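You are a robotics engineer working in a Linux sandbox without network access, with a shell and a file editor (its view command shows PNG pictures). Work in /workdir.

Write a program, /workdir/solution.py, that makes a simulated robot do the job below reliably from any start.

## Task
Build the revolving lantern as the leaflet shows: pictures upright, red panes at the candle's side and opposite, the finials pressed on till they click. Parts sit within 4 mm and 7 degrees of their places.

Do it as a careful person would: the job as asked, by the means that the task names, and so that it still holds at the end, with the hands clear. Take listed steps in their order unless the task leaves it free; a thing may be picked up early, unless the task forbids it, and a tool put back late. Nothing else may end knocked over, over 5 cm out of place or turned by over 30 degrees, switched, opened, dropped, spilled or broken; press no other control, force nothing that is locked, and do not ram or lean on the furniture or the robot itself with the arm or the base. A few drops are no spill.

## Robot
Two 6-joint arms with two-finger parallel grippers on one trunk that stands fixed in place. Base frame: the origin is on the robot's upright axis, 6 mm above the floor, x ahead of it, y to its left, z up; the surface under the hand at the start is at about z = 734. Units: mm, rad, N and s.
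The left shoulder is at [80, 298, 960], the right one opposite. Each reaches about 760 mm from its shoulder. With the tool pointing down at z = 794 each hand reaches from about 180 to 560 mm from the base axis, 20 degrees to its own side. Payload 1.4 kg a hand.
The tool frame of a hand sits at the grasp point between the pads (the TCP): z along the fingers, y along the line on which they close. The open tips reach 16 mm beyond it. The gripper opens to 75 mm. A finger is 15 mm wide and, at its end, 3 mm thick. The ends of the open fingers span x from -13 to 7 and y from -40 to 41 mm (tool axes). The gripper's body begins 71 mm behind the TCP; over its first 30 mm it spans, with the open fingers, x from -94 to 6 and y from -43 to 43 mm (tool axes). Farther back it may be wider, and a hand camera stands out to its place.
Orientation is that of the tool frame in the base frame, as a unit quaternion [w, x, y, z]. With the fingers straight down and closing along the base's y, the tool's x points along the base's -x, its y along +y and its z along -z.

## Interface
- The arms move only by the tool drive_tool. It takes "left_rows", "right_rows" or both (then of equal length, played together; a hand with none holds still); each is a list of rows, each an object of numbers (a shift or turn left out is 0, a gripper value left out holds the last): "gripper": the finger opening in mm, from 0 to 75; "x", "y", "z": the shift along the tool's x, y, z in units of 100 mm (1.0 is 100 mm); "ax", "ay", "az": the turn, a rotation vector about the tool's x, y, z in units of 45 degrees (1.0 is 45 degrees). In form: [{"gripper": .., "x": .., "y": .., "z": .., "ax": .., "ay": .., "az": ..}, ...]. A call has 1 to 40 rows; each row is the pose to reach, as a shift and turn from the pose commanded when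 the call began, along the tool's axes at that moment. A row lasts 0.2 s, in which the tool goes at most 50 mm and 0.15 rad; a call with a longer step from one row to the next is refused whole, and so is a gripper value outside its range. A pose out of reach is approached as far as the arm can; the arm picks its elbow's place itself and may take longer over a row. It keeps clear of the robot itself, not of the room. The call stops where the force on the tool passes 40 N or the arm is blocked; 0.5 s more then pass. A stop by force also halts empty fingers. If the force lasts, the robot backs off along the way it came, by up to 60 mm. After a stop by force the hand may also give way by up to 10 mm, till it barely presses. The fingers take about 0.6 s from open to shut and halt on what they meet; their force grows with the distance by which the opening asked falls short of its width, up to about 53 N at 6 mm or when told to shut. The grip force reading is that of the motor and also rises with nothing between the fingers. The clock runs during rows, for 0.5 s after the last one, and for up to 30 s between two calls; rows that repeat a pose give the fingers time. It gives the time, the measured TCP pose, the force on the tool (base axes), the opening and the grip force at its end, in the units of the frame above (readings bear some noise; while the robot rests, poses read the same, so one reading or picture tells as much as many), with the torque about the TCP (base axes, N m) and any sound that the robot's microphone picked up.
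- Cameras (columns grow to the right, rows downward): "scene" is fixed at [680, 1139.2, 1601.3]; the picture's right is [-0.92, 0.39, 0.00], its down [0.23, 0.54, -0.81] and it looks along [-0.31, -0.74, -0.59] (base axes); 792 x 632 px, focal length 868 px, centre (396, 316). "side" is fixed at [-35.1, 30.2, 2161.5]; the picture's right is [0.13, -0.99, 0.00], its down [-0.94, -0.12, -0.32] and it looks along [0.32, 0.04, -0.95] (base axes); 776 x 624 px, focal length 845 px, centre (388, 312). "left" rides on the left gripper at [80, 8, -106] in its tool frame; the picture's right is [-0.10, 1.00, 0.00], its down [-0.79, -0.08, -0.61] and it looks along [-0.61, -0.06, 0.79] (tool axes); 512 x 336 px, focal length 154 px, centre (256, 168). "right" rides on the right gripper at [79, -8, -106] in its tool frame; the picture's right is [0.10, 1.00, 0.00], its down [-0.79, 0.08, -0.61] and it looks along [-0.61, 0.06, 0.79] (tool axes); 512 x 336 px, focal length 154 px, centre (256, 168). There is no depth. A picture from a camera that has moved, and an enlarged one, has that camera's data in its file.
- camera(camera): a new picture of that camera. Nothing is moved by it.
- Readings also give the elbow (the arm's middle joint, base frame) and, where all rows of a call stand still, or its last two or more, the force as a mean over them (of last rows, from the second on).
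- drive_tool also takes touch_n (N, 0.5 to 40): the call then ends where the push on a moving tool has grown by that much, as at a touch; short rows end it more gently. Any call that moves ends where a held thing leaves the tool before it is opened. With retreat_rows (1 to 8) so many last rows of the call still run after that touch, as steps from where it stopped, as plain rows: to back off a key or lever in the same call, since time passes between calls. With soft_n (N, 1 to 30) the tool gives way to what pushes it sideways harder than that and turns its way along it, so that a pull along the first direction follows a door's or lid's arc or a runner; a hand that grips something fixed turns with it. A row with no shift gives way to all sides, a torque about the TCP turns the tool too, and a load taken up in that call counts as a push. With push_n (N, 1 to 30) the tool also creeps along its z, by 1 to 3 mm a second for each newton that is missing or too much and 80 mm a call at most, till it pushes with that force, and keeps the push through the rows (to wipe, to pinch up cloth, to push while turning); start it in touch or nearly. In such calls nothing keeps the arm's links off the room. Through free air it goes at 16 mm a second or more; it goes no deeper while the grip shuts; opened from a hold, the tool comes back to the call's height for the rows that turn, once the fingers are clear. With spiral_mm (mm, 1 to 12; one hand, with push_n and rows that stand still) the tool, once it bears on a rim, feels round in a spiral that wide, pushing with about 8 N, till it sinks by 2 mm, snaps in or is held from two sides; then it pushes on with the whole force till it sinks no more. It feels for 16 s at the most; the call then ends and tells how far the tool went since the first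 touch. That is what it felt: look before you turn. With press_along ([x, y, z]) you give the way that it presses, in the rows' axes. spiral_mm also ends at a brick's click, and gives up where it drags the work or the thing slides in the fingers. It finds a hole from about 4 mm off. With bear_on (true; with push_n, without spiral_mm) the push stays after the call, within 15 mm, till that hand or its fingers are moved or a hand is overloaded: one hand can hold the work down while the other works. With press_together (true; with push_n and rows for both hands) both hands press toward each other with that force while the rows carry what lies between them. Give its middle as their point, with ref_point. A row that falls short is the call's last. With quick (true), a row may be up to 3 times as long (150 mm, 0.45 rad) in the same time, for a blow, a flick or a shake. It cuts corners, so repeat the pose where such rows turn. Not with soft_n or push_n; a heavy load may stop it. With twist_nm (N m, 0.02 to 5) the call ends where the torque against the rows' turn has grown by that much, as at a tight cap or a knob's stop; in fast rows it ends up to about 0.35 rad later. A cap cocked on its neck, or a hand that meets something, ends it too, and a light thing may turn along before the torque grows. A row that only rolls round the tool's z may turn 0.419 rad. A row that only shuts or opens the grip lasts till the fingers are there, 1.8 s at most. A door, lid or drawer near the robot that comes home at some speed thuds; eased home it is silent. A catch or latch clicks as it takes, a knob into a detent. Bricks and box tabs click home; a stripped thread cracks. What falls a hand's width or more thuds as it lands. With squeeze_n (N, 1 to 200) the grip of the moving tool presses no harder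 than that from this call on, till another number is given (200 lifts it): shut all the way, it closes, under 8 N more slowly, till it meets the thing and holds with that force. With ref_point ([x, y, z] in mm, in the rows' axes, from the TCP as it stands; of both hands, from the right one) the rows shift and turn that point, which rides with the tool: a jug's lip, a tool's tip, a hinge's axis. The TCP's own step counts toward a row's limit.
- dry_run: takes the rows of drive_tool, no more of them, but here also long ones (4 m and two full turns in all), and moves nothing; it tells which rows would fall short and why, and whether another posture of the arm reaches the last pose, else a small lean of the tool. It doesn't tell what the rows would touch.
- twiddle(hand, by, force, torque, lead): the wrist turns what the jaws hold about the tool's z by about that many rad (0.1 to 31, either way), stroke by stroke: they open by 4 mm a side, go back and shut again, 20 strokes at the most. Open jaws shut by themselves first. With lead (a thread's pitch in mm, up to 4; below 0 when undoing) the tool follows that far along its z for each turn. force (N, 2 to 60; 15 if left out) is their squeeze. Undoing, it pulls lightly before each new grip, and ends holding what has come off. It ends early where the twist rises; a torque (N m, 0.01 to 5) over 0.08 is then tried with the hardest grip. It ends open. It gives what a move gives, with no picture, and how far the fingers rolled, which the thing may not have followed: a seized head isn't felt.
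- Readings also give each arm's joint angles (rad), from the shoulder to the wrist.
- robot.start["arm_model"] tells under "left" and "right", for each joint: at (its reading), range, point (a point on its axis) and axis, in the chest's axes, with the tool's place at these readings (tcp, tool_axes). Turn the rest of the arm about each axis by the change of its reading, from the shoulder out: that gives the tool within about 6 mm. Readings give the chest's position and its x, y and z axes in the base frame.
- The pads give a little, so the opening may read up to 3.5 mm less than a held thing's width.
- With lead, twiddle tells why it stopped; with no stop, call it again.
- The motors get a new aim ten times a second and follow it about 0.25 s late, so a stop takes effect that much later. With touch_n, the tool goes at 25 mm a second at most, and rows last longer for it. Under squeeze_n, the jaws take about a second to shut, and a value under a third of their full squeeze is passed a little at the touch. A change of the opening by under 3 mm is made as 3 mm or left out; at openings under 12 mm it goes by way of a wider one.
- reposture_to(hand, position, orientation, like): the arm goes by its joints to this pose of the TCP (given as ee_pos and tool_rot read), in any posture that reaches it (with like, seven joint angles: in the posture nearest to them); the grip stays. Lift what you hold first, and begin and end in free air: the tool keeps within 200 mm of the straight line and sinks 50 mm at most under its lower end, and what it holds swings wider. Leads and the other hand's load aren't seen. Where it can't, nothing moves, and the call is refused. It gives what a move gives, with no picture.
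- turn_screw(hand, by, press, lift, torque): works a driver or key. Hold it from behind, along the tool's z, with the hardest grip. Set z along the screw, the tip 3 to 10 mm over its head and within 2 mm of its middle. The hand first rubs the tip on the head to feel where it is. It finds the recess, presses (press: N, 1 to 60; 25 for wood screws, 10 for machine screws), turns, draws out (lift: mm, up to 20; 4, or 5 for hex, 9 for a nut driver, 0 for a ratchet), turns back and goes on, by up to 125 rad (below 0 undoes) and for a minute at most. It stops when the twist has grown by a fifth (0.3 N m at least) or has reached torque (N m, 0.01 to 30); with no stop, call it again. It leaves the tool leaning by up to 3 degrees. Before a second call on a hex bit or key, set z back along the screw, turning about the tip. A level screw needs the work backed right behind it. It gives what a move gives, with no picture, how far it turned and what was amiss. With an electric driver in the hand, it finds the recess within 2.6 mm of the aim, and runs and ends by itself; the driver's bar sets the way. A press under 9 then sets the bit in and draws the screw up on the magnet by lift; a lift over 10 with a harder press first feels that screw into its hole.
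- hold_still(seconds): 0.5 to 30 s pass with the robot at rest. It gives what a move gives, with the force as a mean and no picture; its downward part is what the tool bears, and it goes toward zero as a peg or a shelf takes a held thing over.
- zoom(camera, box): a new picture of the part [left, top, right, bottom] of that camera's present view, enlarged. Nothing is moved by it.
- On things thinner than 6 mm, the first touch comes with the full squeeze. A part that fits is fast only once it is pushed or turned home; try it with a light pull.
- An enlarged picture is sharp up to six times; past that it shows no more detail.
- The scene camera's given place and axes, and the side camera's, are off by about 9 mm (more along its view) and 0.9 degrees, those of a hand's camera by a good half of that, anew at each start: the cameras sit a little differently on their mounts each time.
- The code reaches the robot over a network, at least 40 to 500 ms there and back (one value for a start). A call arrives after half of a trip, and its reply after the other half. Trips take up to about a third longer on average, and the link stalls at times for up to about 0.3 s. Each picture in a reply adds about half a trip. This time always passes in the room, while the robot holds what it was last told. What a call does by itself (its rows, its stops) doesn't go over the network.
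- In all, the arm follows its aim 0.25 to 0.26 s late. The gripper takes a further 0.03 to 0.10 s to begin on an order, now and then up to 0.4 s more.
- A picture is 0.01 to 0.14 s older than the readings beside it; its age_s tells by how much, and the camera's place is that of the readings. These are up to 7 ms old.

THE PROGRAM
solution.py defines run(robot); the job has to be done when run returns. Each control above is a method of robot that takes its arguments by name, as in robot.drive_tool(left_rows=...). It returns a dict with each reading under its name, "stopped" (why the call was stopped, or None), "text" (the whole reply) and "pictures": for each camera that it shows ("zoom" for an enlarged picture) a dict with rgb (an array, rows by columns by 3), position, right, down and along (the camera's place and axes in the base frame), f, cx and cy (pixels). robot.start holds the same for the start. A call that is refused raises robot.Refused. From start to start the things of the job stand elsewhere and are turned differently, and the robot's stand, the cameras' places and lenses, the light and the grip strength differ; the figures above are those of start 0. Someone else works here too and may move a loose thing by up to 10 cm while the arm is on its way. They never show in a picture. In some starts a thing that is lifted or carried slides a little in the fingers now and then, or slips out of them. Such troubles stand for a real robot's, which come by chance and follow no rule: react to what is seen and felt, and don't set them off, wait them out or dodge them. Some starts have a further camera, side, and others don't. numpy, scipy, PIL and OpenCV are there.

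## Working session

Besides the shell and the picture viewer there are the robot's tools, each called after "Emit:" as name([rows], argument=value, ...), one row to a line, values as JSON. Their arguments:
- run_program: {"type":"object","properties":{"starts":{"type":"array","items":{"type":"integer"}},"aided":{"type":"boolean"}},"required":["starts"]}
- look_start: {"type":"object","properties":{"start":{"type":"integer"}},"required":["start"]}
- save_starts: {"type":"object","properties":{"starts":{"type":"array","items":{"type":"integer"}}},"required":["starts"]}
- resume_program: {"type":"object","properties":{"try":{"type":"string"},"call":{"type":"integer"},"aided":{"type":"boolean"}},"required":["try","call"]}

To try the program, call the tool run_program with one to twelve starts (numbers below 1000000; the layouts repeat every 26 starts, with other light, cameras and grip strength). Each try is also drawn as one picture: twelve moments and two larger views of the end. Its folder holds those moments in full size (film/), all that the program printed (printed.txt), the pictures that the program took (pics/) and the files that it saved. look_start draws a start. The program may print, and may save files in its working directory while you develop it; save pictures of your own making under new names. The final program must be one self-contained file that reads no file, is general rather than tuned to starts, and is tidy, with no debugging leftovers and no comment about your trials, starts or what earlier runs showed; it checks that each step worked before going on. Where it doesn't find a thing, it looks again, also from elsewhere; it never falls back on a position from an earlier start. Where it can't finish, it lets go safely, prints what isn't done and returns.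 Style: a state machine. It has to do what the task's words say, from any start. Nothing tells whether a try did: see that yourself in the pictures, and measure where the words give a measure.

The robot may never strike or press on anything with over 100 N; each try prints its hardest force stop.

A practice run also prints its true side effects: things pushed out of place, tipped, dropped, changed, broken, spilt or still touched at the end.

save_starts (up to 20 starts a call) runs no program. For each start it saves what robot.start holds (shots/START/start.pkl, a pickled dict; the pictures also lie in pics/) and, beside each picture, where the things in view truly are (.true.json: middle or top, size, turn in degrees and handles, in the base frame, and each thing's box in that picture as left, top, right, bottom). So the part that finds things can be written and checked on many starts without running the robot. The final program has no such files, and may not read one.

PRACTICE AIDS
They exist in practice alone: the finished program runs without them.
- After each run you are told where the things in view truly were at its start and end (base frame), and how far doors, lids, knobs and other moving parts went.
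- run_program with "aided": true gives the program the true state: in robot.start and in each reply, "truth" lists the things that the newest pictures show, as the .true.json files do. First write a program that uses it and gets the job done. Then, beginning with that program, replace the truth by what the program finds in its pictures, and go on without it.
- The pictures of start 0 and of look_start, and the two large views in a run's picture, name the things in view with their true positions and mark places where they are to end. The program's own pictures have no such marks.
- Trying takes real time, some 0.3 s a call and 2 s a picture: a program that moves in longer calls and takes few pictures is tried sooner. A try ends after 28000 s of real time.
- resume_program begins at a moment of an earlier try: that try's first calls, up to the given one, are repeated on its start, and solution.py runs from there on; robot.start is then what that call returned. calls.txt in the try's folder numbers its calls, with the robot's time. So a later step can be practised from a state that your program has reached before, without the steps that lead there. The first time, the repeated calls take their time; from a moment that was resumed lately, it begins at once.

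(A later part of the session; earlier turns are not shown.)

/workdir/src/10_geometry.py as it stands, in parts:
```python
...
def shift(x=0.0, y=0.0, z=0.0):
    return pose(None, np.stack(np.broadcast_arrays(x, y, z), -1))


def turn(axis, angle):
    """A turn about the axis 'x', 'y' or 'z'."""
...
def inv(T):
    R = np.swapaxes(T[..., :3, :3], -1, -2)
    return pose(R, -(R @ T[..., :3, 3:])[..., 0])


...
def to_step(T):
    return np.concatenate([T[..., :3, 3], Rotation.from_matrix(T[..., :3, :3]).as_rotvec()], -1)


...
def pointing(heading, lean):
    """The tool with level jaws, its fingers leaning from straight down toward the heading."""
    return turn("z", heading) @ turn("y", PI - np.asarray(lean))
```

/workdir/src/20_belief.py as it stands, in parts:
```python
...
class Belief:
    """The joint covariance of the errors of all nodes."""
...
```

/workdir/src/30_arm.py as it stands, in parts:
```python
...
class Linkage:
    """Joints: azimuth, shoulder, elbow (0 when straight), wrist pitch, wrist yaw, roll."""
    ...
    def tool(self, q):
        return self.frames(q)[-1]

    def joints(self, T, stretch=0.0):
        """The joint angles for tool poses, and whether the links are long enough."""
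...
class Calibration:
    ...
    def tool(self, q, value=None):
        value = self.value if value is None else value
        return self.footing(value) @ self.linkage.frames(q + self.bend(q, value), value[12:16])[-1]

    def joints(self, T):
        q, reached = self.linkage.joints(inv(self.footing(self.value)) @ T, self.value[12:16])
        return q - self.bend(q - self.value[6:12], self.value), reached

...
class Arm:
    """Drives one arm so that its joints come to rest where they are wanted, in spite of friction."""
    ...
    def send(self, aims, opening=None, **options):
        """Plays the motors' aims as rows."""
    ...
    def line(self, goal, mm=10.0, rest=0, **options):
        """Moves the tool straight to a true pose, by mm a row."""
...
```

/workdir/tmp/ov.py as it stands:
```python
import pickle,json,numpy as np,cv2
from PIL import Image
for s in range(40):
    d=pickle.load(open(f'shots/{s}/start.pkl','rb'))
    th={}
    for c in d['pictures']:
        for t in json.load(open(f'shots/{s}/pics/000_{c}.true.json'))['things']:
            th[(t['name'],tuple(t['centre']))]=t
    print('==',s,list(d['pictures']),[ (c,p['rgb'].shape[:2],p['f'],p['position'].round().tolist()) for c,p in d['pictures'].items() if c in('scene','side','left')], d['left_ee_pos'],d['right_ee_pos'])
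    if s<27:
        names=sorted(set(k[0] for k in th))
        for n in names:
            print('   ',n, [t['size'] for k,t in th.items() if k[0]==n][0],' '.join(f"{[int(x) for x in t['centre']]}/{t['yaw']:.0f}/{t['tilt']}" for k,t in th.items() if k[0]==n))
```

```bash
cd /workdir && cat src/vis0.py && cat tmp/e5.py && cat tmp/mont.py
```

```text
import cv2,numpy as np
from kin import *
def apply(T,P): return np.asarray(P,float)@T[:3,:3].T+T[:3,3]
def twist(x): return pose(rotm(x[3:6]),x[:3])
class Shape:
    def __init__(s,step=3.0):
        s.step=step; s.P=np.zeros((0,3)); s.D=np.zeros((0,3)); s.solids=[]; s.cones=[]
    def edge(s,a,b,least=3):
        a,b=np.array(a,float),np.array(b,float); L=np.linalg.norm(b-a); n=max(least,int(L/s.step))
        t=(np.arange(n)[:,None]+.7)/(n+.4)
        s.P=np.vstack([s.P,a+t*(b-a)]); s.D=np.vstack([s.D,np.tile((b-a)/L,(n,1))]); return s
    def rect(s,x,y,z,hx,hy):
        c=[(x-hx,y-hy,z),(x+hx,y-hy,z),(x+hx,y+hy,z),(x-hx,y+hy,z)]
        for i in range(4): s.edge(c[i-1],c[i])
        return s
    def ring(s,x,y,z,r):
        n=max(12,int(6.3*r/s.step)); a=np.arange(n)*2*np.pi/n; c,si=np.cos(a),np.sin(a)
        s.P=np.vstack([s.P,np.c_[x+r*c,y+r*si,0*a+z]]); s.D=np.vstack([s.D,np.c_[-si,c,0*a]]); return s
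    def block(s,x,y,z0,z1,hx,hy):
        s.solids.append(np.c_[np.vstack([np.eye(3),-np.eye(3)]),[x+hx,y+hy,z1,hx-x,hy-y,-z0]]); return s
    def box(s,x,y,z0,z1,hx,hy):
        s.rect(x,y,z0,hx,hy).rect(x,y,z1,hx,hy)
        for a in(-hx,hx):
            for b in(-hy,hy): s.edge((x+a,y+b,z0),(x+a,y+b,z1))
        return s.block(x,y,z0,z1,hx,hy)
    def lathe(s,prof):
        for z,r in prof:
            if r>0.6: s.ring(0,0,z,r)
        for (z0,r0),(z1,r1) in zip(prof,prof[1:]):
            if z1>z0:
                k=(r1-r0)/(z1-z0); a=np.arange(16)*np.pi/8
                pl=np.c_[np.cos(a),np.sin(a),0*a-k*.98,0*a+(r0-k*z0)*.98]/np.hypot(1,k)
                s.solids.append(np.vstack([pl,[0,0,1,z1],[0,0,-1,-z0]])); s.cones.append((z0,r0,z1,r1))
        return s
    def samples(s,eye):
        P,D=[s.P],[s.D]; rho=np.hypot(eye[0],eye[1]); phi=np.arctan2(eye[1],eye[0])
        for z0,r0,z1,r1 in s.cones:
            c=(r0+(r1-r0)/(z1-z0)*(eye[2]-z0))/max(rho,1e-6)
            if abs(c)<1:
                n=max(2,int((z1-z0)/s.step)); t=(np.arange(n)[:,None]+.5)/n
                for a in phi+np.array([-1,1])*np.arccos(c):
                    A=np.array([r0*np.cos(a),r0*np.sin(a),z0]);B=np.array([r1*np.cos(a),r1*np.sin(a),z1])
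                    P.append(A+t*(B-A)); D.append(np.tile((B-A)/np.linalg.norm(B-A),(n,1)))
        return np.vstack(P),np.vstack(D)
    def hides(s,eye,P,grow=-0.15):
        out=np.zeros(len(P),bool); d=P-eye
        for pl in s.solids:
            num=pl[:,3]+grow-pl[:,:3]@eye; den=d@pl[:,:3].T
            t=num/np.where(np.abs(den)<1e-9,1e-9,den)
            out|=np.maximum(np.where(den<0,t,0).max(1),0)<np.minimum(np.where(den>=0,t,1).min(1),1)
        return out
class View:
    def __init__(s,p):
        s.rgb=p['rgb']; s.f=p['f']; s.c=np.array([p['cx'],p['cy']])-.5
        R=Rot.from_matrix(np.array([p['right'],p['down'],p['along']]).T).as_matrix()
        s.told=pose(R,p['position']); s.im=cv2.GaussianBlur((s.rgb.astype(np.float32)/255)**2.2,(0,0),0.7)
        s.size=np.array(s.rgb.shape[1::-1])
    def px(s,P): return P[...,:2]/np.maximum(P[...,2:],1)*s.f+s.c
    def at(s,uv):
        return cv2.remap(s.im,uv[...,0].astype(np.float32),uv[...,1].astype(np.float32),cv2.INTER_LINEAR,borderMode=cv2.BORDER_REPLICATE)
    def outline(s,bodies):
        out=[]
        for sh,T in bodies:
            P,D=sh.samples(inv(T)[:3,3]); C=apply(T,P); uv=s.px(C)
            ok=(C[:,2]>15)&(uv>2).all(1)&(uv<s.size-3).all(1)
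            for s2,T2 in bodies:
                I=inv(T2); ok[ok]&=~s2.hides(I[:3,3],apply(I,C[ok]))
            t=s.px(apply(T,P+.1*D))-uv; t/=np.linalg.norm(t,axis=1)[:,None]+1e-12
            out.append((P[ok],uv[ok],np.c_[-t[:,1],t[:,0]][ok]))
        return out
    def peaks(s,uv,n,reach,K=4):
        o=np.arange(-reach-2,reach+3.); t=np.c_[n[:,1],-n[:,0]]
        g=uv[:,None]+o[None,:,None]*n[:,None]
        v=(s.at(g)+s.at(g+1.5*t[:,None])+s.at(g-1.5*t[:,None]))/3
        m=np.linalg.norm(v[:,2:]-v[:,:-2],axis=2)/2
        a,b,c=m[:,:-2],m[:,1:-1],m[:,2:]
        g=v**(1/2.2)*255; g=np.linalg.norm(g[:,3:-1]-g[:,1:-3],axis=2)/2
        st=np.where((b>=a)&(b>c)&(g>1.5),g,0)
        off=o[2:-2]+np.clip(.5*(a-c)/np.minimum(a-2*b+c,-1e-6),-.5,.5)
        i=np.argsort(-st,axis=1)[:,:K]
        return np.take_along_axis(off,i,1),np.take_along_axis(st,i,1)
    def draw(s,bodies,k=1):
        im=cv2.resize(s.rgb[:,:,::-1],None,fx=k,fy=k,interpolation=cv2.INTER_CUBIC)
        for P,uv,n in s.outline(bodies):
            for p in (uv+.5)*k-.5: cv2.circle(im,tuple(np.round(p*16).astype(int).tolist()),10,(0,255,0),-1,cv2.LINE_AA,4)
        return im
def fit(views,scene,x,sig,reaches=(12,8,5,3,2)):
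    """scene(x)->per view list of bodies"""
    x0=np.array(x,float); x=x0.copy(); Pi=np.diag(1/np.asarray(sig,float)**2)
    for reach in reaches:
        obs=[]
        for vi,(v,b) in enumerate(zip(views,scene(x))):
            for bi,(P,uv,n) in enumerate(v.outline(b)):
                if len(P): obs.append((vi,bi,P,uv,n)+v.peaks(uv,n,reach))
        off=np.vstack([o[5] for o in obs]); st=np.vstack([o[6] for o in obs])
        def sh(x):
            S=scene(x)
            return np.concatenate([((views[vi].px(apply(S[vi][bi][1],P))-uv)*n).sum(1) for vi,bi,P,uv,n,_,_ in obs])
        Jm=np.array([sh(x+np.eye(len(x))[i]*1e-4) for i in range(len(x))]).T/1e-4
        d=np.zeros(len(x))
        for sg in (reach*.6,reach*.45,reach*.3):
            r=off-(Jm@d)[:,None]; w=st/(st+6)*np.exp(-.5*(r/sg)**2)
            k=w.argmax(1)[:,None]; w=np.take_along_axis(w,k,1)[:,0]; y=np.take_along_axis(off,k,1)[:,0]
            H=Jm.T@(Jm*w[:,None])/sg**2/4
            d=np.linalg.solve(H+Pi,Jm.T@(w*y)/sg**2/4+Pi@(x0-x))
        x=x+d
    r=y-Jm@d
    return x,np.mean(w>.15),np.sqrt((w*r*r).sum()/w.sum()),H
import pickle
def run(robot):
    np.set_printoptions(linewidth=220,suppress=True,precision=2)
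    B=Belief(); rng=np.random.default_rng(0); log=[]
    a=Arm(robot,B,'right'); print(a.linkage.lengths,a.linkage.tcp,a.linkage.sign,a.linkage.zero,a.linkage.low,a.linkage.high)
    send=a.send
    def s2(aims,*x,**k):
        q0=a.q; send(aims,*x,**k); log.append((q0,np.array(aims),a.q,a.linkage.weight(a.q)))
    a.send=s2
    for P,hd,ln in (([370,0,880],.8,.5),([420,50,900],0,.6),([330,-50,1000],1.5,.5)):
        G0=shift(*P)@pointing(hd,ln); a.line(G0,40)
        for rest in (0,1):
          for size in (10,3,1,3,1):
            G=shift(*(unit(rng.normal(size=3))*size))@a.tool(); es=[]
            for it in range(4):
                a.line(G,5,rest=rest); tip=apply(inv(G),G[:3,3]-[0,0,120])
                es.append(np.r_[a.tool()[:3,3]-G[:3,3],norm((apply(a.tool(),tip)-apply(G,tip))[:2])].round(1))
            T=a.tool(); a.note(robot.hold_still(seconds=1))
            print(P,rest,size,*es,'creep',(a.tool()[:3,3]-T[:3,3]).round(1))
    pickle.dump(log,open('log.pkl','wb'))
import sys,cv2,numpy as np
def mont(ims,cols,out,scale=1.0):
    ims=[cv2.imread(i) if isinstance(i,str) else i for i in ims]
    if scale!=1: ims=[cv2.resize(i,None,fx=scale,fy=scale,interpolation=cv2.INTER_AREA if scale<1 else cv2.INTER_CUBIC) for i in ims]
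    h=max(i.shape[0] for i in ims); w=max(i.shape[1] for i in ims)
    rows=(len(ims)+cols-1)//cols
    M=np.zeros((rows*h,cols*w,3),np.uint8)
    for k,i in enumerate(ims):
        M[k//cols*h:k//cols*h+i.shape[0],k%cols*w:k%cols*w+i.shape[1]]=i
    cv2.imwrite(out,M)
if __name__=='__main__':
    mont(sys.argv[4:],int(sys.argv[2]),sys.argv[1],float(sys.argv[3]))
```

View /workdir/start0/pics/000_scene.png

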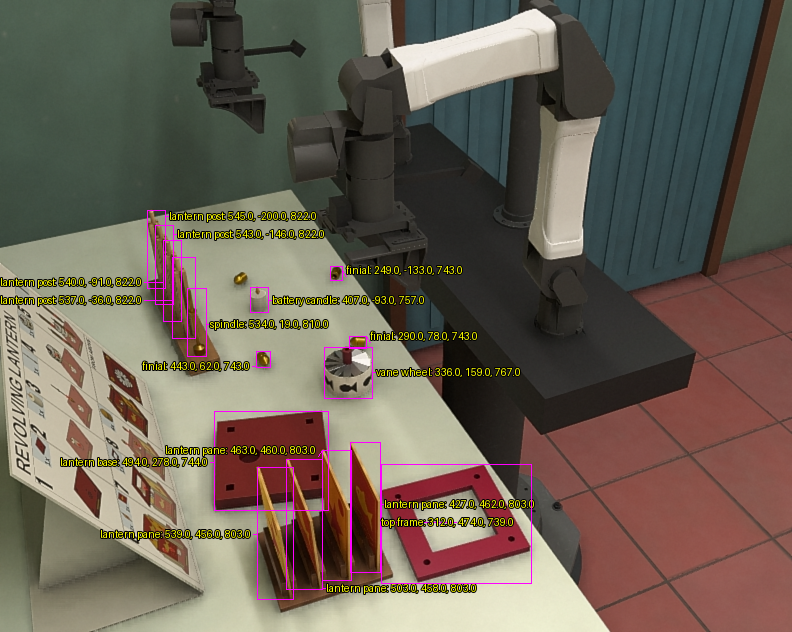

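```bash
cd /workdir && python3 tmp/ov.py | head -60 | cut -c1-260; ls shots/0 shots/0/pics; cat shots/0/pics/*scene*.true.json | head -c 2500; for s in $(seq 0 39); do ls shots/$s/pics | grep -c 'side.png'; done | tr '\n' ' '
```

```text
== 0 ['scene', 'right', 'left', 'side'] [('scene', (632, 792), 868.2, [680.0, 1139.0, 1601.0]), ('left', (336, 512), 154.3, [212.0, 275.0, 1105.0]), ('side', (624, 776), 844.7, [-35.0, 30.0, 2162.0])] [291.3, 267.4, 999.6] [308.1, -382.6, 955.6]
    battery candle [28.0, 28.0, 46.0] [407, -93, 757]/6/0
    finial [19.0, 19.0, 26.0] [290, 78, 743]/153/88 [443, 62, 743]/-85/88 [249, -133, 743]/54/88
    lantern base [152.0, 152.0, 20.0] [494, 278, 744]/75/0
    lantern pane [101.0, 3.0, 122.0] [427, 462, 803]/-93/2 [463, 460, 803]/-93/2 [503, 458, 803]/-93/2 [539, 456, 803]/-93/2
    lantern post [18.0, 18.0, 161.0] [537, -36, 822]/-87/0 [540, -91, 822]/-87/0 [543, -146, 822]/-87/0 [545, -200, 822]/-87/0
    spindle [18.0, 18.0, 137.0] [534, 19, 810]/-87/0
    top frame [148.0, 148.0, 10.0] [312, 474, 739]/-5/0
    vane wheel [73.0, 73.0, 66.0] [336, 159, 767]/-112/0
== 1 ['scene', 'right', 'left', 'side'] [('scene', (632, 792), 821.7, [307.0, -504.0, 1620.0]), ('left', (336, 512), 154.3, [264.0, 315.0, 1075.0]), ('side', (624, 776), 646.9, [226.0, 201.0, 1819.0])] [344.4, 306.6, 969.3] [306.4, -378.6, 964.0]
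    battery candle [28.0, 28.0, 46.0] [514, -150, 768]/-170/0
    finial [19.0, 19.0, 26.0] [348, 90, 755]/-53/88 [326, 20, 755]/-126/88 [424, -22, 755]/99/88
    lantern base [152.0, 152.0, 20.0] [332, 230, 755]/-74/0
    lantern pane [101.0, 3.0, 122.0] [432, 440, 814]/-65/2 [465, 455, 814]/-65/2 [501, 471, 814]/-65/2 [534, 487, 814]/-65/2
    lantern post [18.0, 18.0, 161.0] [615, 119, 834]/-80/0 [625, 65, 834]/-80/0 [635, 11, 834]/-80/0 [645, -43, 834]/-80/0
    spindle [18.0, 18.0, 137.0] [606, 173, 822]/-80/0
    top frame [148.0, 148.0, 10.0] [295, 412, 750]/22/0
    vane wheel [73.0, 73.0, 66.0] [494, 21, 778]/73/0
== 2 ['scene', 'right', 'left', 'side'] [('scene', (632, 792), 849.6, [829.0, -514.0, 1514.0]), ('left', (336, 512), 154.3, [202.0, 187.0, 1114.0]), ('side', (624, 776), 654.5, [222.0, 1.0, 1831.0])] [282.6, 177.5, 1009.0] [296.2, -409.1, 968.8]
    battery candle [28.0, 28.0, 46.0] [371, -137, 771]/-134/0
    finial [19.0, 19.0, 26.0] [248, 15, 757]/72/88 [331, 7, 757]/107/88 [328, -93, 757]/-5/88
    lantern base [152.0, 152.0, 20.0] [358, 146, 758]/-75/0
    lantern pane [101.0, 3.0, 122.0] [432, 412, 817]/-83/2 [468, 416, 817]/-83/2 [507, 421, 817]/-83/2 [543, 425, 817]/-83/2
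    lantern post [18.0, 18.0, 161.0] [551, -5, 836]/-76/0 [564, -58, 836]/-76/0 [578, -112, 836]/-76/0 [591, -165, 836]/-76/0
    spindle [18.0, 18.0, 137.0] [538, 48, 824]/-76/0
    top frame [148.0, 148.0, 10.0] [326, 338, 753]/-177/0
    vane wheel [73.0, 73.0, 66.0] [461, -226, 781]/-83/0
== 3 ['scene', 'right', 'left', 'side'] [('scene', (632, 792), 747.7, [688.0, -566.0, 1600.0]), ('left', (336, 512), 154.3, [263.0, 206.0, 1064.0]), ('side', (624, 776), 857.2, [-21.0, 127.0, 2157.0])] [342.6, 198.4, 958.1] [286.2, -424.9, 956.3]
    battery candle [28.0, 28.0, 46.0] [426, -249, 758]/135/0
    finial [19.0, 19.0, 26.0] [273, 3, 744]/167/88 [261, -108, 744]/166/88 [313, -115, 744]/42/88
    lantern base [152.0, 152.0, 20.0] [462, 169, 745]/-80/0
    lantern pane [101.0, 3.0, 122.0] [580, 408, 804]/-118/2 [611, 390, 804]/-118/2 [646, 372, 804]/-118/2 [678, 355, 804]/-118/2
    lantern post [18.0, 18.0, 161.0] [519, -121, 824]/-94/0 [515, -176, 824]/-94/0 [511, -231, 824]/-94/0 [507, -286, 824]/-94/0
    spindle [18.0, 18.0, 137.0] [523, -66, 812]/-94/0
    top frame [148.0, 148.0, 10.0] [424, 422, 740]/-30/0
    vane wheel [73.0, 73.0, 66.0] [430, 1, 768]/-157/0
== 4 ['scene', 'right', 'left', 'side'] [('scene', (632, 792), 660.1, [579.0, -605.0, 1628.0]), ('left', (336, 512), 154.3, [188.0, 66.0, 1072.0]), ('side', (624, 776), 652.8, [178.0, 115.0, 1784.0])] [267.9, 57.7, 967.3] [242.9, -486.3, 1013.4]
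    battery candle [28.0, 28.0, 46.0] [434, -287, 766]/155/0
    finial [19.0, 19.0, 26.0] [330, -249, 753]/33/88 [320, -156, 753]/-139/88 [323, -309, 753]/-178/88
    lantern base [152.0, 152.0, 20.0] [458, -2, 753]/-71/0
    lantern pane [101.0, 3.0, 122.0] [517, 314, 812]/-97/2 [552, 310, 812]/-97/2 [592, 305, 812]/-97/2 [628, 301, 812]/-97/2
    lantern post [18.0, 18.0, 161.0] [571, -227, 832]/-84/0 [576, -282, 832]/-84/0 [582, -337, 832]/-84/0 [588, -392, 832]/-84/0
    spindle [18.0, 18.0, 137.0] [565, -173, 820]/-84/0
    top frame [148.0, 148.0, 10.0] [370, 256, 748]/-113/0
    vane wheel [73.0, 73.0, 66.0] [416, -197, 776]/-117/0
== 5 ['scene', 'right', 'left', 'side'] [('scene', (632, 792), 649.4, [292.0, 655.0, 1611.0]), ('left', (336, 512), 154.3, [168.0, 490.0, 1114.0]), ('side', (624, 776), 808.1, [31.0, 25.0, 1796.0])] [246.5, 483.5, 1007.7] [278.6, -444.0, 953.2]
    battery candle [28.0, 28.0, 46.0] [363, -151, 755]/23/0
    finial [19.0, 19.0, 26.0] [419, -97, 741]/35/88 [270, -64, 741]/-13/88 [318, -85, 741]/-170/88
    lantern base [152.0, 152.0, 20.0] [386, 50, 742]/154/0
    lantern pane [101.0, 3.0, 122.0] [605, 350, 801]/-74/2 [639, 360, 801]/-74/2 [678, 371, 801]/-74/2 [712, 381, 801]/-74/2
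    lantern post [18.0, 18.0, 161.0] [519, -170, 820]/-115/0 [496, -220, 820]/-115/0 [473, -270, 820]/-115/0 [451, -320, 820]/-115/0
    spindle [18.0, 18.0, 137.0] [542, -120, 808]/-115/0
    top frame [148.0, 148.0, 10.0] [444, 344, 737]/141/0
    vane wheel [73.0, 73.0, 66.0] [246, -318, 765]/171/0
== 6 ['scene', 'right', 'left', 'side'] [('scene', (632, 792), 852.6, [440.0, -780.0, 1906.0]), ('left', (336, 512), 154.3, [186.0, 69.0, 1064.0]), ('side', (624, 776), 687.3, [215.0, 72.0, 1790.0])] [265.1, 59.7, 958.5] [329.5, -216.6, 958.2]
    battery candle [28.0, 28.0, 46.0] [353, -364, 757]/-50/0
    finial [19.0, 19.0, 26.0] [398, -86, 744]/-147/88 [254, -264, 744]/46/88 [292, -403, 744]/160/88
    lantern base [152.0, 152.0, 20.0] [502, 23, 744]/-178/0
    lantern pane [101.0, 3.0, 122.0] [609, 276, 803]/-107/2 [643, 265, 803]/-107/2 [681, 254, 803]/-107/2 [715, 243, 803]/-107/2
    lantern post [18.0, 18.0, 161.0] [532, -269, 823]/-99/0 [523, -324, 823]/-99/0 [515, -378, 823]/-99/0 [506, -432, 823]/-99/0
shots/0:
pics
start.pkl

shots/0/pics:
000_left.json
000_left.png
000_left.true.json
000_right.json
000_right.png
000_right.true.json
000_scene.json
000_scene.png
000_scene.true.json
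000_side.json
000_side.png
000_side.true.json
{"time_s": 0.0, "things": [{"name": "lantern base", "centre": [494.0, 278.0, 744.0], "size": [152.0, 152.0, 20.0], "yaw": 75.0, "tilt": 0, "foot_top_z": [734.0, 754.0], "box": [214, 411, 328, 510]}, {"name": "lantern post", "centre": [537.0, -36.0, 822.0], "size": [18.0, 18.0, 161.0], "yaw": -87.0, "tilt": 0, "foot_top_z": [742.0, 903.0], "box": [172, 257, 195, 338]}, {"name": "lantern post", "centre": [540.0, -91.0, 822.0], "size": [18.0, 18.0, 161.0], "yaw": -87.0, "tilt": 0, "foot_top_z": [742.0, 903.0], "box": [163, 240, 181, 321]}, {"name": "lantern post", "centre": [543.0, -146.0, 822.0], "size": [18.0, 18.0, 161.0], "yaw": -87.0, "tilt": 0, "foot_top_z": [742.0, 903.0], "box": [155, 225, 173, 304]}, {"name": "lantern post", "centre": [545.0, -200.0, 822.0], "size": [18.0, 18.0, 161.0], "yaw": -87.0, "tilt": 0, "foot_top_z": [742.0, 903.0], "box": [147, 210, 165, 288]}, {"name": "lantern pane", "centre": [427.0, 462.0, 803.0], "size": [101.0, 3.0, 122.0], "yaw": -93.0, "tilt": 2, "foot_top_z": [742.0, 864.0], "box": [350, 442, 380, 572]}, {"name": "lantern pane", "centre": [463.0, 460.0, 803.0], "size": [101.0, 3.0, 122.0], "yaw": -93.0, "tilt": 2, "foot_top_z": [742.0, 864.0], "box": [322, 450, 351, 580]}, {"name": "lantern pane", "centre": [503.0, 458.0, 803.0], "size": [101.0, 3.0, 122.0], "yaw": -93.0, "tilt": 2, "foot_top_z": [742.0, 864.0], "box": [286, 459, 322, 589]}, {"name": "lantern pane", "centre": [539.0, 456.0, 803.0], "size": [101.0, 3.0, 122.0], "yaw": -93.0, "tilt": 2, "foot_top_z": [742.0, 864.0], "box": [257, 467, 293, 599]}, {"name": "battery candle", "centre": [407.0, -93.0, 757.0], "size": [28.0, 28.0, 46.0], "yaw": 6.0, "tilt": 0, "foot_top_z": [734.0, 780.0], "box": [250, 287, 268, 312]}, {"name":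 "spindle", "centre": [534.0, 19.0, 810.0], "size": [18.0, 18.0, 137.0], "yaw": -87.0, "tilt": 0, "foot_top_z": [742.0, 879.0], "box": [187, 288, 206, 356]}, {"name": "vane wheel", "centre": [336.0, 159.0, 767.0], "size": [73.0, 73.0, 66.0], "yaw": -112.0, "tilt": 0, "foot_top_z": [734.0, 800.0], "box": [324, 347, 372, 398]}, {"name": "top frame", "centre": [312.0, 474.0, 739.0], "size": [148.0, 148.0, 10.0], "yaw": -5.0, "tilt": 0, "foot_top_z": [734.0, 744.0], "box": [381, 464, 531, 583]}, {"name": "finial", "centre": [290.0, 78.0, 743.0], "size": [19.0, 19.0, 26.0], "yaw": 153.0, "tilt": 88, "foot_top_z": [733.0, 753.0], "box": [349, 336, 366, 348]}, {"name": "finial", "centre": [443.0, 62.0, 743.0], "size": [19.0, 19.0, 26.0], "ya1 1 1 1 1 1 1 1 1 1 1 1 1 1 1 1 1 1 1 1 1 1 1 1 1 1 1 1 1 1 1 1 1 1 1 1 1 1 1 1 Traceback (most recent call last):
  File "/workdir/tmp/ov.py", line 13, in <module>
    print('   ',n, [t['size'] for k,t in th.items() if k[0]==n][0],' '.join(f"{[int(x) for x in t['centre']]}/{t['yaw']:.0f}/{t['tilt']}" for k,t in th.items() if k[0]==n))
    ~~~~~^^^^^^^^^^^^^^^^^^^^^^^^^^^^^^^^^^^^^^^^^^^^^^^^^^^^^^^^^^^^^^^^^^^^^^^^^^^^^^^^^^^^^^^^^^^^^^^^^^^^^^^^^^^^^^^^^^^^^^^^^^^^^^^^^^^^^^^^^^^^^^^^^^^^^^^^^^^^^^^^^^^
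BrokenPipeError: [Errno 32] Broken pipe
```

```bash
cd /workdir && cat > tmp/f1.py <<'E'
import pickle,numpy as np
np.set_printoptions(linewidth=220,suppress=True,precision=1)
for s in (12,21):
    log=pickle.load(open(f'runs/008_start{s}/log.pkl','rb'))
    print(s,len(log))
    prev=None
    for i,(q0,aims,q1,w) in enumerate(log[:42]):
        d=(aims[-1]-prev)*1e3 if prev is not None else np.zeros(6)
        f=lambda v:' '.join('%6.1f'%x for x in np.clip(v,-999,999))
        if s==12: print('%2d'%i,len(aims),'| daim',f(d),'| dq',f((q1-q0)*1e3),'| aim-q',f((aims[-1]-q1)*1e3))
        prev=aims[-1]
    print(w)
E
python3 tmp/f1.py
```

```text
12 123
 0 12 | daim    0.0    0.0    0.0    0.0    0.0    0.0 | dq  999.0  296.2  -43.1 -769.2  -21.2  530.2 | aim-q    0.4    3.6    5.2   -9.7    0.3   -5.2
 1 2 | daim  -11.3  -27.9  -30.0   52.9   -8.7   -6.0 | dq   -6.3   -6.7  -14.4   33.5   -4.1   -3.3 | aim-q   -4.6  -17.6  -10.5    9.7   -4.3   -7.9
 2 2 | daim   -4.8   -4.7   -5.6    1.3    6.7   -3.0 | dq   -5.2   -9.6   -9.4    6.9    4.9   -4.7 | aim-q   -4.3  -12.7   -6.7    4.1   -2.4   -6.2
 3 1 | daim    3.0   22.0   15.4  -18.3   -4.6   11.8 | dq    0.7    1.3    0.1  -12.5   -4.7    0.9 | aim-q   -2.0    8.0    8.6   -1.7   -2.3    4.7
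 4 1 | daim    0.7    1.5    0.6   14.7    1.7   -5.5 | dq    1.9    2.6    1.5    9.2    1.8    0.2 | aim-q   -3.2    6.9    7.6    3.8   -2.4   -0.9
 5 1 | daim   -8.0  -27.4    2.8    4.9   -4.9  -10.5 | dq   -3.5   -1.7    0.0    6.9    0.3   -1.1 | aim-q   -6.2  -18.7   10.5    1.7   -5.9  -10.1
 6 1 | daim   -2.5   -3.8    1.9   -8.3   -1.9   -2.8 | dq   -4.1   -9.8    7.6   -3.7   -2.2  -10.7 | aim-q   -4.7  -12.7    4.8   -2.8   -5.6   -2.3
 7 1 | daim    7.1   23.9  -16.7    6.4   -0.5   14.0 | dq    4.7    1.5   -0.2   -0.2   -1.2   10.6 | aim-q   -2.3    9.7  -11.7    3.8   -4.9    1.1
 8 1 | daim    1.8    2.1   -3.3    0.9    3.4   -7.9 | dq   -2.0    1.4   -6.7    1.7   -0.1   -6.9 | aim-q    1.5   10.4   -8.3    3.0   -1.4    0.1
 9 1 | daim   -3.9    3.3   -4.2   -3.1   -2.3    0.2 | dq    1.1    6.0  -10.8    0.6    1.4    1.2 | aim-q   -3.5    7.7   -1.7   -0.7   -5.1   -0.9
10 1 | daim    1.1  -23.8   15.2   -3.2   -1.0   -1.4 | dq    1.4   -1.9    4.6   -2.1   -0.4   -0.9 | aim-q   -3.8  -14.2    8.9   -1.8   -5.7   -1.3
11 1 | daim   -2.0   10.9    1.8    6.3   -0.1    1.5 | dq   -4.6   -0.1    8.3   -0.6   -7.0   -0.3 | aim-q   -1.2   -3.2    2.4    5.1    1.1    0.4
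12 1 | daim   -1.7   -0.0  -12.0    1.4    2.7   -0.1 | dq   -2.7    0.2   -1.1    2.7   -0.1    0.3 | aim-q   -0.2   -3.4   -8.5    3.8    3.8    0.1
13 1 | daim    3.3  -21.1   26.9   -9.7   -0.7    4.2 | dq    3.1   -9.0    8.9   -0.1    0.1    3.0 | aim-q   -0.1  -15.4    9.5   -6.0    3.0    1.3
14 1 | daim    2.5   -1.3    3.7   -2.7    0.7   -1.2 | dq    0.2   -8.6   13.8   -9.3   -0.2   -2.0 | aim-q    2.2   -8.1   -0.6    0.7    3.9    2.1
15 1 | daim    1.6   23.4  -14.9    8.8    0.7    0.8 | dq    0.9    1.6   -1.0    3.4   -0.6    1.9 | aim-q    2.9   13.7  -14.6    6.1    5.2    1.0
16 1 | daim    1.8    4.0   -5.3    1.5    1.2   -1.0 | dq    0.7    5.3   -5.7   -0.9    0.7    0.2 | aim-q    4.0   12.3  -14.2    8.6    5.7   -0.2
17 1 | daim    0.9  -24.3   21.1  -12.3    0.4    2.6 | dq    0.9   -0.6   -0.2   -0.1    0.5   -0.4 | aim-q    4.1  -11.5    7.2   -3.6    5.6    2.8
18 1 | daim    0.0   -1.0    3.4   -1.9   -2.9    1.0 | dq    0.0    0.2    2.8   -0.1   -0.2    0.2 | aim-q    4.1  -12.7    7.8   -5.4    2.8    3.6
19 1 | daim   -0.0   -1.1    1.5   -1.8   -0.1    1.0 | dq    0.0    0.0    0.0    0.0    0.0    0.0 | aim-q    4.1  -13.8    9.2   -7.2    2.8    4.6
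20 1 | daim    0.0   -1.1    1.5   -1.8    0.0    1.0 | dq    0.0    0.0    0.0    0.0    0.0    0.0 | aim-q    4.1  -14.9   10.7   -9.0    2.8    5.6
21 3 | daim    2.3  -28.3   53.6  -24.3    4.0    2.1 | dq    2.2  -29.2   56.4  -23.0   -0.3    0.4 | aim-q    4.1  -13.9    7.9  -10.3    7.1    7.3
22 2 | daim    0.4   12.7  -23.7   -1.5    1.1    1.6 | dq    1.7    1.0  -10.8   -5.3    3.8    4.9 | aim-q    2.9   -2.2   -5.0   -6.5    4.4    4.0
23 2 | daim   -4.8  -12.9   22.1   17.3   -6.0   -7.6 | dq   -3.6   -8.4   17.0    3.8   -1.5   -0.1 | aim-q    1.7   -6.8    0.2    7.0   -0.1   -3.5
24 2 | daim   -1.8   25.9  -16.5  -15.1    2.6   -1.6 | dq   -1.6    4.9   -7.4   -0.1   -0.2    0.1 | aim-q    1.5   14.2   -8.9   -8.0    2.7   -5.2
25 2 | daim    5.0    9.9  -11.9   17.4    3.9   12.9 | dq    3.0    8.9   -5.2    2.2    0.3    0.2 | aim-q    3.5   14.6  -15.8    7.2    6.3    7.5
26 2 | daim    3.2    0.7   -5.0   -7.3    1.0    1.9 | dq    4.1    4.9  -11.6   -3.8    3.6    8.7 | aim-q    2.7   10.4   -9.2    3.8    3.8    0.7
27 2 | daim    0.9  -23.3   16.6    7.3   -5.7  -11.2 | dq    1.6   -1.3    2.2    8.7   -0.0   -2.9 | aim-q    1.9  -11.6    5.2    2.4   -1.9   -7.6
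28 2 | daim   -1.5   -2.0    1.6  -14.7   -1.1   -3.1 | dq   -1.2   -5.0    8.2   -8.8   -0.1   -1.8 | aim-q    1.6   -8.7   -1.4   -3.5   -2.9   -8.8
29 2 | daim   -2.5   21.1  -11.3    8.7   -0.7   -1.5 | dq   -0.1    0.9    0.3   -1.7    0.1   -0.4 | aim-q   -0.8   11.5  -13.0    6.9   -3.7   -9.9
30 2 | daim   -1.7  -10.3   -1.8    2.2   -0.8   -1.2 | dq   -2.2   -0.5   -3.1    2.1   -1.8   -3.7 | aim-q   -0.3    1.7  -11.6    7.0   -2.7   -7.3
31 2 | daim   -2.3   10.4   12.6    0.7    3.4   11.9 | dq   -2.7    4.3    5.0   -2.1    1.9    3.8 | aim-q    0.1    7.8   -4.0    9.8   -1.2    0.8
32 2 | daim   -0.7  -20.3  -12.2    2.2   -3.0   -9.3 | dq    0.8   -1.4   -2.0    3.7   -1.8   -4.8 | aim-q   -1.3  -11.1  -14.2    8.3   -2.3   -3.7
33 2 | daim   -3.3   29.1   -3.9  -17.4   -1.9   -4.5 | dq   -0.3    8.2  -12.2   -6.7    0.3   -0.2 | aim-q   -4.4    9.8   -5.9   -2.4   -4.5   -8.0
34 2 | daim   -2.7    0.8   10.7   13.1   -1.3   -2.1 | dq   -1.7    3.2    1.8    4.8   -4.0   -6.9 | aim-q   -5.3    7.4    3.0    6.0   -1.9   -3.2
35 2 | daim   -1.9  -20.2    4.0  -11.5    7.3    8.4 | dq   -3.6   -1.1   -0.2   -0.1    1.8    1.2 | aim-q   -3.6  -11.7    7.2   -5.4    3.6    3.9
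36 2 | daim    6.9   -0.9    4.1   -1.6   -3.1    2.2 | dq    2.2   -0.2    1.8   -2.0    0.1    3.7 | aim-q    1.1  -12.4    9.5   -5.0    0.4    2.5
37 2 | daim    1.1   -3.3    2.9    5.4    0.7    0.9 | dq    3.3   -2.4    8.6    0.8    1.7    1.9 | aim-q   -1.1  -13.3    3.8   -0.4   -0.7    1.4
38 2 | daim   -1.4   -1.2  -16.5   -5.8   -2.5   -7.0 | dq   -1.1   -1.6   -5.6   -5.9   -2.0   -3.7 | aim-q   -1.4  -12.9   -7.1   -0.3   -1.2   -1.9
39 2 | daim   -1.1   10.4   13.3   11.7    5.6    5.0 | dq   -1.5    0.2   -0.2   15.7    1.8    4.9 | aim-q   -0.9   -2.7    6.4   -4.4    2.6   -1.8
40 2 | daim   -1.5    0.0    0.9   -8.4   -4.8   -3.2 | dq   -0.6    0.0    0.3   -5.4   -1.5   -1.0 | aim-q   -1.8   -2.7    7.0   -7.4   -0.7   -4.1
41 9 | daim  105.5  320.8 -543.7  296.9  469.3  804.3 | dq  100.8  315.5 -543.1  291.9  464.4  798.9 | aim-q    2.4    2.6    6.4   -2.4    2.6    1.2
[ 0.  10.3  5.5  0.8 -0.2 -0. ]
21 123
[ 0.  10.2  5.5  0.8 -0.2 -0. ]
```

```bash
cd /workdir && cat > tmp/e6.py <<'E'
import pickle
def run(robot):
    B=Belief(); rng=np.random.default_rng(0); log=[]
    a=Arm(robot,B,'right')
    a.line(shift(370,0,880)@pointing(.8,.5),40)
    q0=a.q.copy(); one=np.ones(6)
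    def go(tag,offs):
        aims=q0+np.array(offs)*1e-3; qb=a.q; a.send(aims); log.append((tag,qb-q0,aims-q0,a.q-q0))
    go('x',[-25*one])
    for k in range(22): go('A',[(-22+2*k)*one])
    sg=np.array([1,1,1,-1,1,1])
    for n,amp in ((1,30),(3,30),(6,30),(12,30),(6,60)):
        for r in range(5):
            go(f'B{n}_{amp}',[-amp*sg]*2+[-amp*sg*(1-(i+1)/n) for i in range(n)])
    for r in range(5):
        go('Bease',[-40*sg]*2+[-40*sg*(1-(i+1)/7)**2 for i in range(7)])
    F=np.array([5,15,12,9,6,8.])
    for hold in (1,2):
      for r in range(5):
        c=rng.normal(size=6)*3
        go(f'C{hold}',[c+F*s*(-1)**i for i,s in enumerate(np.linspace(1.7,0.3,10)) for _ in range(hold)]+[c])
    pickle.dump(log,open('log.pkl','wb'))
E
cat src/10_geometry.py src/20_belief.py src/30_arm.py tmp/e6.py > solution.py
cat > tmp/f2.py <<'E'
import pickle,numpy as np,sys
log=pickle.load(open(sys.argv[1],'rb'))
f=lambda v:' '.join('%5.1f'%x for x in np.clip(v,-999,999))
for t,qb,aims,q in log:
    print('%-7s'%t,'aim-q',f((aims[-1]-q)*1e3), ('| dq '+f((q-qb)*1e3)) if t=='A' else '')
E
```

```text
(no output)
```

Emit:
run_program(starts=[12], aided=true)

```text
start 12: the program ran to its end; ended at 129 s after 64 calls; force stops 0; side effects: none; picture: runs/009_start12/film.png
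truly, at the start (base frame, mm): lantern base middle [454.0, 57.0, 745.0], turned -56.0 degrees; lantern post middle [546.0, -180.0, 823.0], turned -99.0 degrees; lantern post middle [537.0, -234.0, 823.0], turned -99.0 degrees; lantern post middle [529.0, -289.0, 823.0], turned -99.0 degrees; lantern post middle [520.0, -343.0, 823.0], turned -99.0 degrees; lantern pane middle [558.0, 377.0, 804.0], turned -130.0 degrees; lantern pane middle [585.0, 354.0, 804.0], turned -130.0 degrees; lantern pane middle [615.0, 329.0, 804.0], turned -130.0 degrees; lantern pane middle [643.0, 305.0, 804.0], turned -130.0 degrees; battery candle middle [410.0, -297.0, 758.0], turned 43.0 degrees; spindle middle [554.0, -126.0, 811.0], turned -99.0 degrees; vane wheel middle [290.0, -383.0, 768.0], turned 172.0 degrees; top frame middle [388.0, 324.0, 740.0], turned 6.0 degrees; finial middle [451.0, -176.0, 744.0], turned -15.0 degrees; finial middle [384.0, -78.0, 744.0], turned 127.0 degrees; finial middle [334.0, -144.0, 744.0], turned 91.0 degrees
truly, at the end (base frame, mm): lantern base middle [454.0, 57.0, 745.0], turned -56.0 degrees; lantern post middle [546.0, -180.0, 823.0], turned -99.0 degrees; lantern post middle [537.0, -234.0, 823.0], turned -99.0 degrees; lantern post middle [529.0, -289.0, 823.0], turned -99.0 degrees; lantern post middle [520.0, -343.0, 823.0], turned -99.0 degrees; lantern pane middle [558.0, 377.0, 804.0], turned -130.0 degrees; lantern pane middle [585.0, 354.0, 804.0], turned -130.0 degrees; lantern pane middle [615.0, 329.0, 804.0], turned -130.0 degrees; lantern pane middle [643.0, 305.0, 804.0], turned -130.0 degrees; battery candle middle [410.0, -297.0, 758.0], turned 43.0 degrees; spindle middle [554.0, -126.0, 811.0], turned -99.0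 degrees; vane wheel middle [290.0, -383.0, 768.0], turned 172.0 degrees; top frame middle [388.0, 324.0, 740.0], turned 6.0 degrees; finial middle [451.0, -176.0, 744.0], turned -15.0 degrees; finial middle [384.0, -78.0, 744.0], turned 127.0 degrees; finial middle [334.0, -144.0, 744.0], turned 91.0 degrees
```

```bash
cd /workdir && python3 tmp/f2.py runs/009_start12/log.pkl
```

```text
x       aim-q  -5.6 -14.2  -5.7  -1.1  -4.1  -6.0 
A       aim-q  -3.5 -11.6  -2.2   1.7  -3.2  -3.1 | dq   0.9   0.5  -0.5   0.2   2.1   0.0
A       aim-q  -3.6  -8.0  -1.1   4.1  -1.1  -2.1 | dq   2.1  -1.6   0.9  -0.4  -0.1   1.0
A       aim-q  -1.8  -7.7   1.2  -0.9   0.9   0.9 | dq   0.2   1.7  -0.3   7.0   0.0  -1.0
A       aim-q  -1.6  -5.6   3.0   1.0   1.8  -3.7 | dq   1.8  -0.1   0.2   0.1   1.0   6.6
A       aim-q   2.8  -2.4  -1.3   4.9   3.8  -0.0 | dq  -2.4  -1.2   6.4  -1.9   0.0  -1.7
A       aim-q   0.5  -2.1  -0.1  -2.1  -0.0   2.0 | dq   4.3   1.7   0.7   9.0   5.8  -0.0
A       aim-q   2.5  -0.1   1.9  -0.1   2.0   3.8 | dq  -0.1  -0.0   0.0  -0.0   0.0   0.3
A       aim-q   4.3   1.5   3.4  -0.3   4.0   4.0 | dq   0.2   0.4   0.6   2.2  -0.1   1.8
A       aim-q   3.6   4.5   2.4   2.3   5.8   5.1 | dq   2.7  -1.0   2.9  -0.6   0.2   0.9
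A       aim-q   5.0   6.2  -1.3   3.7   1.2   1.0 | dq   0.5   0.3   5.7   0.6   6.6   6.1
A       aim-q   7.2   7.6  -1.4   0.8   5.0   3.2 | dq  -0.2   0.6   2.1   5.0  -1.8  -0.2
A       aim-q   6.1  10.1   0.4   2.6   6.5   4.3 | dq   3.1  -0.5   0.2   0.2   0.5   0.9
A       aim-q   2.6  10.7   2.5   1.8   1.7   6.0 | dq   5.5   1.5  -0.1   2.7   6.8   0.3
A       aim-q   4.9  12.3  -0.3   4.0   5.8   2.1 | dq  -0.3   0.3   4.8  -0.1  -2.1   5.9
A       aim-q   4.4   9.1   1.5  -1.4   2.7   4.0 | dq   2.5   5.3   0.2   7.4   5.1   0.1
A       aim-q   2.9   8.3   2.2  -3.9   3.1   4.9 | dq   3.6   2.8   1.3   4.5   1.6   1.1
A       aim-q   5.6  10.1   3.3  -0.7   6.6   7.1 | dq  -0.7   0.2   0.9  -1.1  -1.5  -0.1
A       aim-q   5.0  11.8   0.7   0.8   5.0  -0.0 | dq   2.6   0.3   4.6   0.5   3.6   9.1
A       aim-q   1.2  12.9   2.0   1.6   1.4   2.0 | dq   5.8   0.9   0.7   1.2   5.6  -0.1
A       aim-q   4.2  12.5  -7.3   3.5   5.9   4.1 | dq  -1.1   2.5  11.3   0.1  -2.5  -0.1
A       aim-q   3.1  14.6  -5.3   1.6   5.6   5.7 | dq   3.1  -0.1  -0.0   4.0   2.2   0.4
A       aim-q   2.6  12.9  -3.5  -1.4   3.3   7.9 | dq   2.5   3.7   0.2   5.0   4.3  -0.2
B1_30   aim-q   1.5  18.7  -4.6   0.6  -1.9   1.8 
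B1_30   aim-q   4.8  10.0  -4.0   3.1   4.8   3.8 
B1_30   aim-q  -2.4  18.7   1.3  -5.7   1.6   0.2 
B1_30   aim-q  -1.7  13.1   6.0  -2.2   2.0  -0.1 
B1_30   aim-q  -1.6  12.0   3.2   0.2  -0.1   0.0 
B3_30   aim-q   3.9  12.0  -7.3   9.7   6.9   7.1 
B3_30   aim-q   2.1  11.9  -3.7   3.3   4.0   6.9 
B3_30   aim-q   1.8  15.2  -9.1   7.8   2.1   2.0 
B3_30   aim-q   4.6  12.7   1.7  -3.8   3.5   9.1 
B3_30   aim-q   1.1  13.7   2.6  -2.2   1.7   4.1 
B6_30   aim-q   2.2  12.1  -6.6   2.3   1.8   1.7 
B6_30   aim-q   0.8  11.6   1.2  -1.5   1.5   2.0 
B6_30   aim-q   5.0  11.5   2.5  -6.1   7.1   4.8 
B6_30   aim-q   2.6   9.1  -0.8  -2.2  -0.3   3.9 
B6_30   aim-q   4.5  10.0  -2.2   3.0   6.8   6.9 
B12_30  aim-q   5.7  14.0  -2.3  -0.2   4.8   4.8 
B12_30  aim-q   3.4  13.1  -0.6   0.9   5.4   8.7 
B12_30  aim-q   5.5  13.2  -7.5   6.9   8.6   4.9 
B12_30  aim-q   0.8   8.2   3.9  -7.5   3.7   3.9 
B12_30  aim-q   4.8   8.6   0.6  -4.3   7.0   3.8 
B6_60   aim-q   4.1  15.1  -0.4  -2.4   5.0   6.9 
B6_60   aim-q  11.1   4.9  11.9  -9.0  11.9  11.0 
B6_60   aim-q   4.9  13.6  -7.3   7.9   6.6   7.0 
B6_60   aim-q   2.5   8.7   5.1  -3.8   3.8   2.1 
B6_60   aim-q  -0.2  13.5   6.5  -6.3   0.0   1.9 
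Bease   aim-q   2.1  13.0   1.5  -3.9   4.0   4.9 
Bease   aim-q   2.5  11.9  -2.1   1.2   3.7   3.8 
Bease   aim-q   5.6  10.4   4.7  -2.3  10.8   5.2 
Bease   aim-q   3.9   9.2   2.3  -2.7   3.9   5.1 
Bease   aim-q   2.5  10.3   0.0  -2.2   4.9   5.2 
C1      aim-q  -2.7  -2.8  -9.6   4.9  -3.5  -2.1 
C1      aim-q  -4.3   0.8  -1.8   0.7  -4.1  -3.1 
C1      aim-q  -3.2  -2.5  -9.7   5.9  -1.8  -0.8 
C1      aim-q  -1.7  -9.1  -3.3   3.5  -1.9   0.9 
C1      aim-q   0.5   1.9   0.3   2.0   2.4  -1.4 
C2      aim-q   0.7   2.8  -2.8  -0.8   2.7   0.9 
C2      aim-q  -1.9   1.2  -8.7   5.7   3.3  -0.5 
C2      aim-q  -2.2  -1.6  -3.2  -7.0  -2.9  -0.9 
C2      aim-q   3.0   3.8  -7.9  -0.4  -0.3   1.9 
C2      aim-q   1.7   2.2  -3.4   2.0   1.3   0.0 
```

```bash
cd /workdir && cat > tmp/f3.py <<'E'
import pickle,numpy as np,sys
exec(open('src/10_geometry.py').read()+open('src/20_belief.py').read()+open('src/30_arm.py').read())
st=pickle.load(open('shots/12/start.pkl','rb')); L=Linkage(st,'right')
log=pickle.load(open(sys.argv[1],'rb'))
q0=L.joints(shift(370,0,880)@pointing(.8,.5))[0]; print(q0)
f=lambda v:' '.join('%5.1f'%x for x in np.clip(v,-999,999))
Rz=turn('z',-q0[0])[:3,:3]
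for t,qb,aims,q in log[1:]:
    A=L.tool(q0+aims[-1]);Bq=L.tool(q0+q)
    print('%-7s'%t,'rad/tan/up',f(Rz@(Bq[:3,3]-A[:3,3])),'| rot',f(Rz@to_step(Bq@inv(A))[3:]*1e3))
E
python3 tmp/f3.py runs/009_start12/log.pkl | tail -42; sed -n 30,34p runs/009_start12/calls.txt | cut -c1-300
```

```text
A       rad/tan/up  -0.0  -0.6   4.4 | rot   2.7 -10.9   4.5
A       rad/tan/up  -0.3  -0.9   4.0 | rot  -0.2  -8.0   5.9
B1_30   rad/tan/up   0.1  -1.0   6.3 | rot  -2.5 -14.6  -0.8
B1_30   rad/tan/up   0.2  -1.4   3.1 | rot   2.3  -9.1   0.9
B1_30   rad/tan/up   0.5   1.3   7.7 | rot   1.4 -14.4   3.3
B1_30   rad/tan/up   2.4   1.1   7.1 | rot   1.8 -16.8   2.6
B1_30   rad/tan/up   2.0   0.7   6.0 | rot  -0.1 -15.4   1.5
B3_30   rad/tan/up   0.8  -0.8   3.4 | rot   2.6 -14.5   5.7
B3_30   rad/tan/up   0.5  -0.5   4.0 | rot   0.2 -11.6   5.9
B3_30   rad/tan/up   0.0  -0.5   4.0 | rot   0.9 -13.9   0.9
B3_30   rad/tan/up   0.7  -1.8   5.5 | rot  -1.3 -10.8   5.1
B3_30   rad/tan/up   1.4  -0.4   6.3 | rot  -0.5 -14.1   3.3
B6_30   rad/tan/up  -0.7  -0.7   3.1 | rot   0.7  -7.8   0.2
B6_30   rad/tan/up   0.9  -0.2   5.1 | rot   0.4 -11.4   1.7
B6_30   rad/tan/up   0.3  -1.2   5.1 | rot   3.9  -8.0   2.6
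B6_30   rad/tan/up  -0.0  -1.4   3.3 | rot  -2.2  -6.2   0.6
B6_30   rad/tan/up   0.8  -1.1   3.7 | rot   2.6 -10.9   4.8
B12_30  rad/tan/up   0.3  -1.9   5.0 | rot   1.8 -11.6   0.8
B12_30  rad/tan/up   1.0  -0.9   5.3 | rot   0.5 -13.6   6.8
B12_30  rad/tan/up   0.2  -1.1   3.7 | rot   5.1 -12.8   3.0
B12_30  rad/tan/up   0.2   0.1   4.0 | rot   1.4  -4.6   4.3
B12_30  rad/tan/up  -0.1  -1.1   3.4 | rot   4.3  -5.0   1.9
B6_60   rad/tan/up   0.5  -1.3   5.9 | rot   1.0 -12.4   4.3
B6_60   rad/tan/up   2.1  -3.3   5.1 | rot   5.1  -8.0   4.2
B6_60   rad/tan/up   0.5  -1.3   3.9 | rot   2.3 -14.3   4.4
B6_60   rad/tan/up   1.5  -0.5   4.9 | rot   2.3 -10.1   1.2
B6_60   rad/tan/up   1.7  -0.0   7.1 | rot  -0.9 -13.7   1.8
Bease   rad/tan/up   0.6  -0.5   5.5 | rot   1.1 -10.7   4.1
Bease   rad/tan/up   0.5  -0.6   4.3 | rot   1.4 -11.0   2.6
Bease   rad/tan/up   1.8  -0.8   5.6 | rot   6.9 -12.9   4.2
Bease   rad/tan/up   0.8  -1.3   4.3 | rot   1.0  -8.9   2.4
Bease   rad/tan/up   0.3  -0.5   4.1 | rot   1.7  -8.3   4.4
C1      rad/tan/up  -2.3   0.6  -3.8 | rot  -2.1   7.7  -0.9
C1      rad/tan/up  -0.4   1.3  -0.2 | rot  -2.1   0.4  -0.4
C1      rad/tan/up  -2.0   1.2  -3.6 | rot  -1.1   6.3   1.7
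C1      rad/tan/up  -1.0   0.4  -4.5 | rot  -2.2   8.8   1.7
C1      rad/tan/up   0.7   0.3   1.0 | rot   2.8  -4.1  -0.5
C2      rad/tan/up  -0.9   0.1   0.2 | rot   2.0   0.8   1.3
C2      rad/tan/up  -1.4   1.4  -1.8 | rot   3.2   1.9   3.0
C2      rad/tan/up  -2.8   0.5  -2.1 | rot  -2.1  11.7   0.0
C2      rad/tan/up  -2.4  -1.4  -0.9 | rot  -1.2   4.5  -1.5
C2      rad/tan/up  -0.5  -0.5   0.0 | rot   1.1  -0.8  -1.1
30 31.0 s drive_tool
31 32.6 s drive_tool
32 34.3 s drive_tool
33 36.0 s drive_tool
34 37.6 s drive_tool
```

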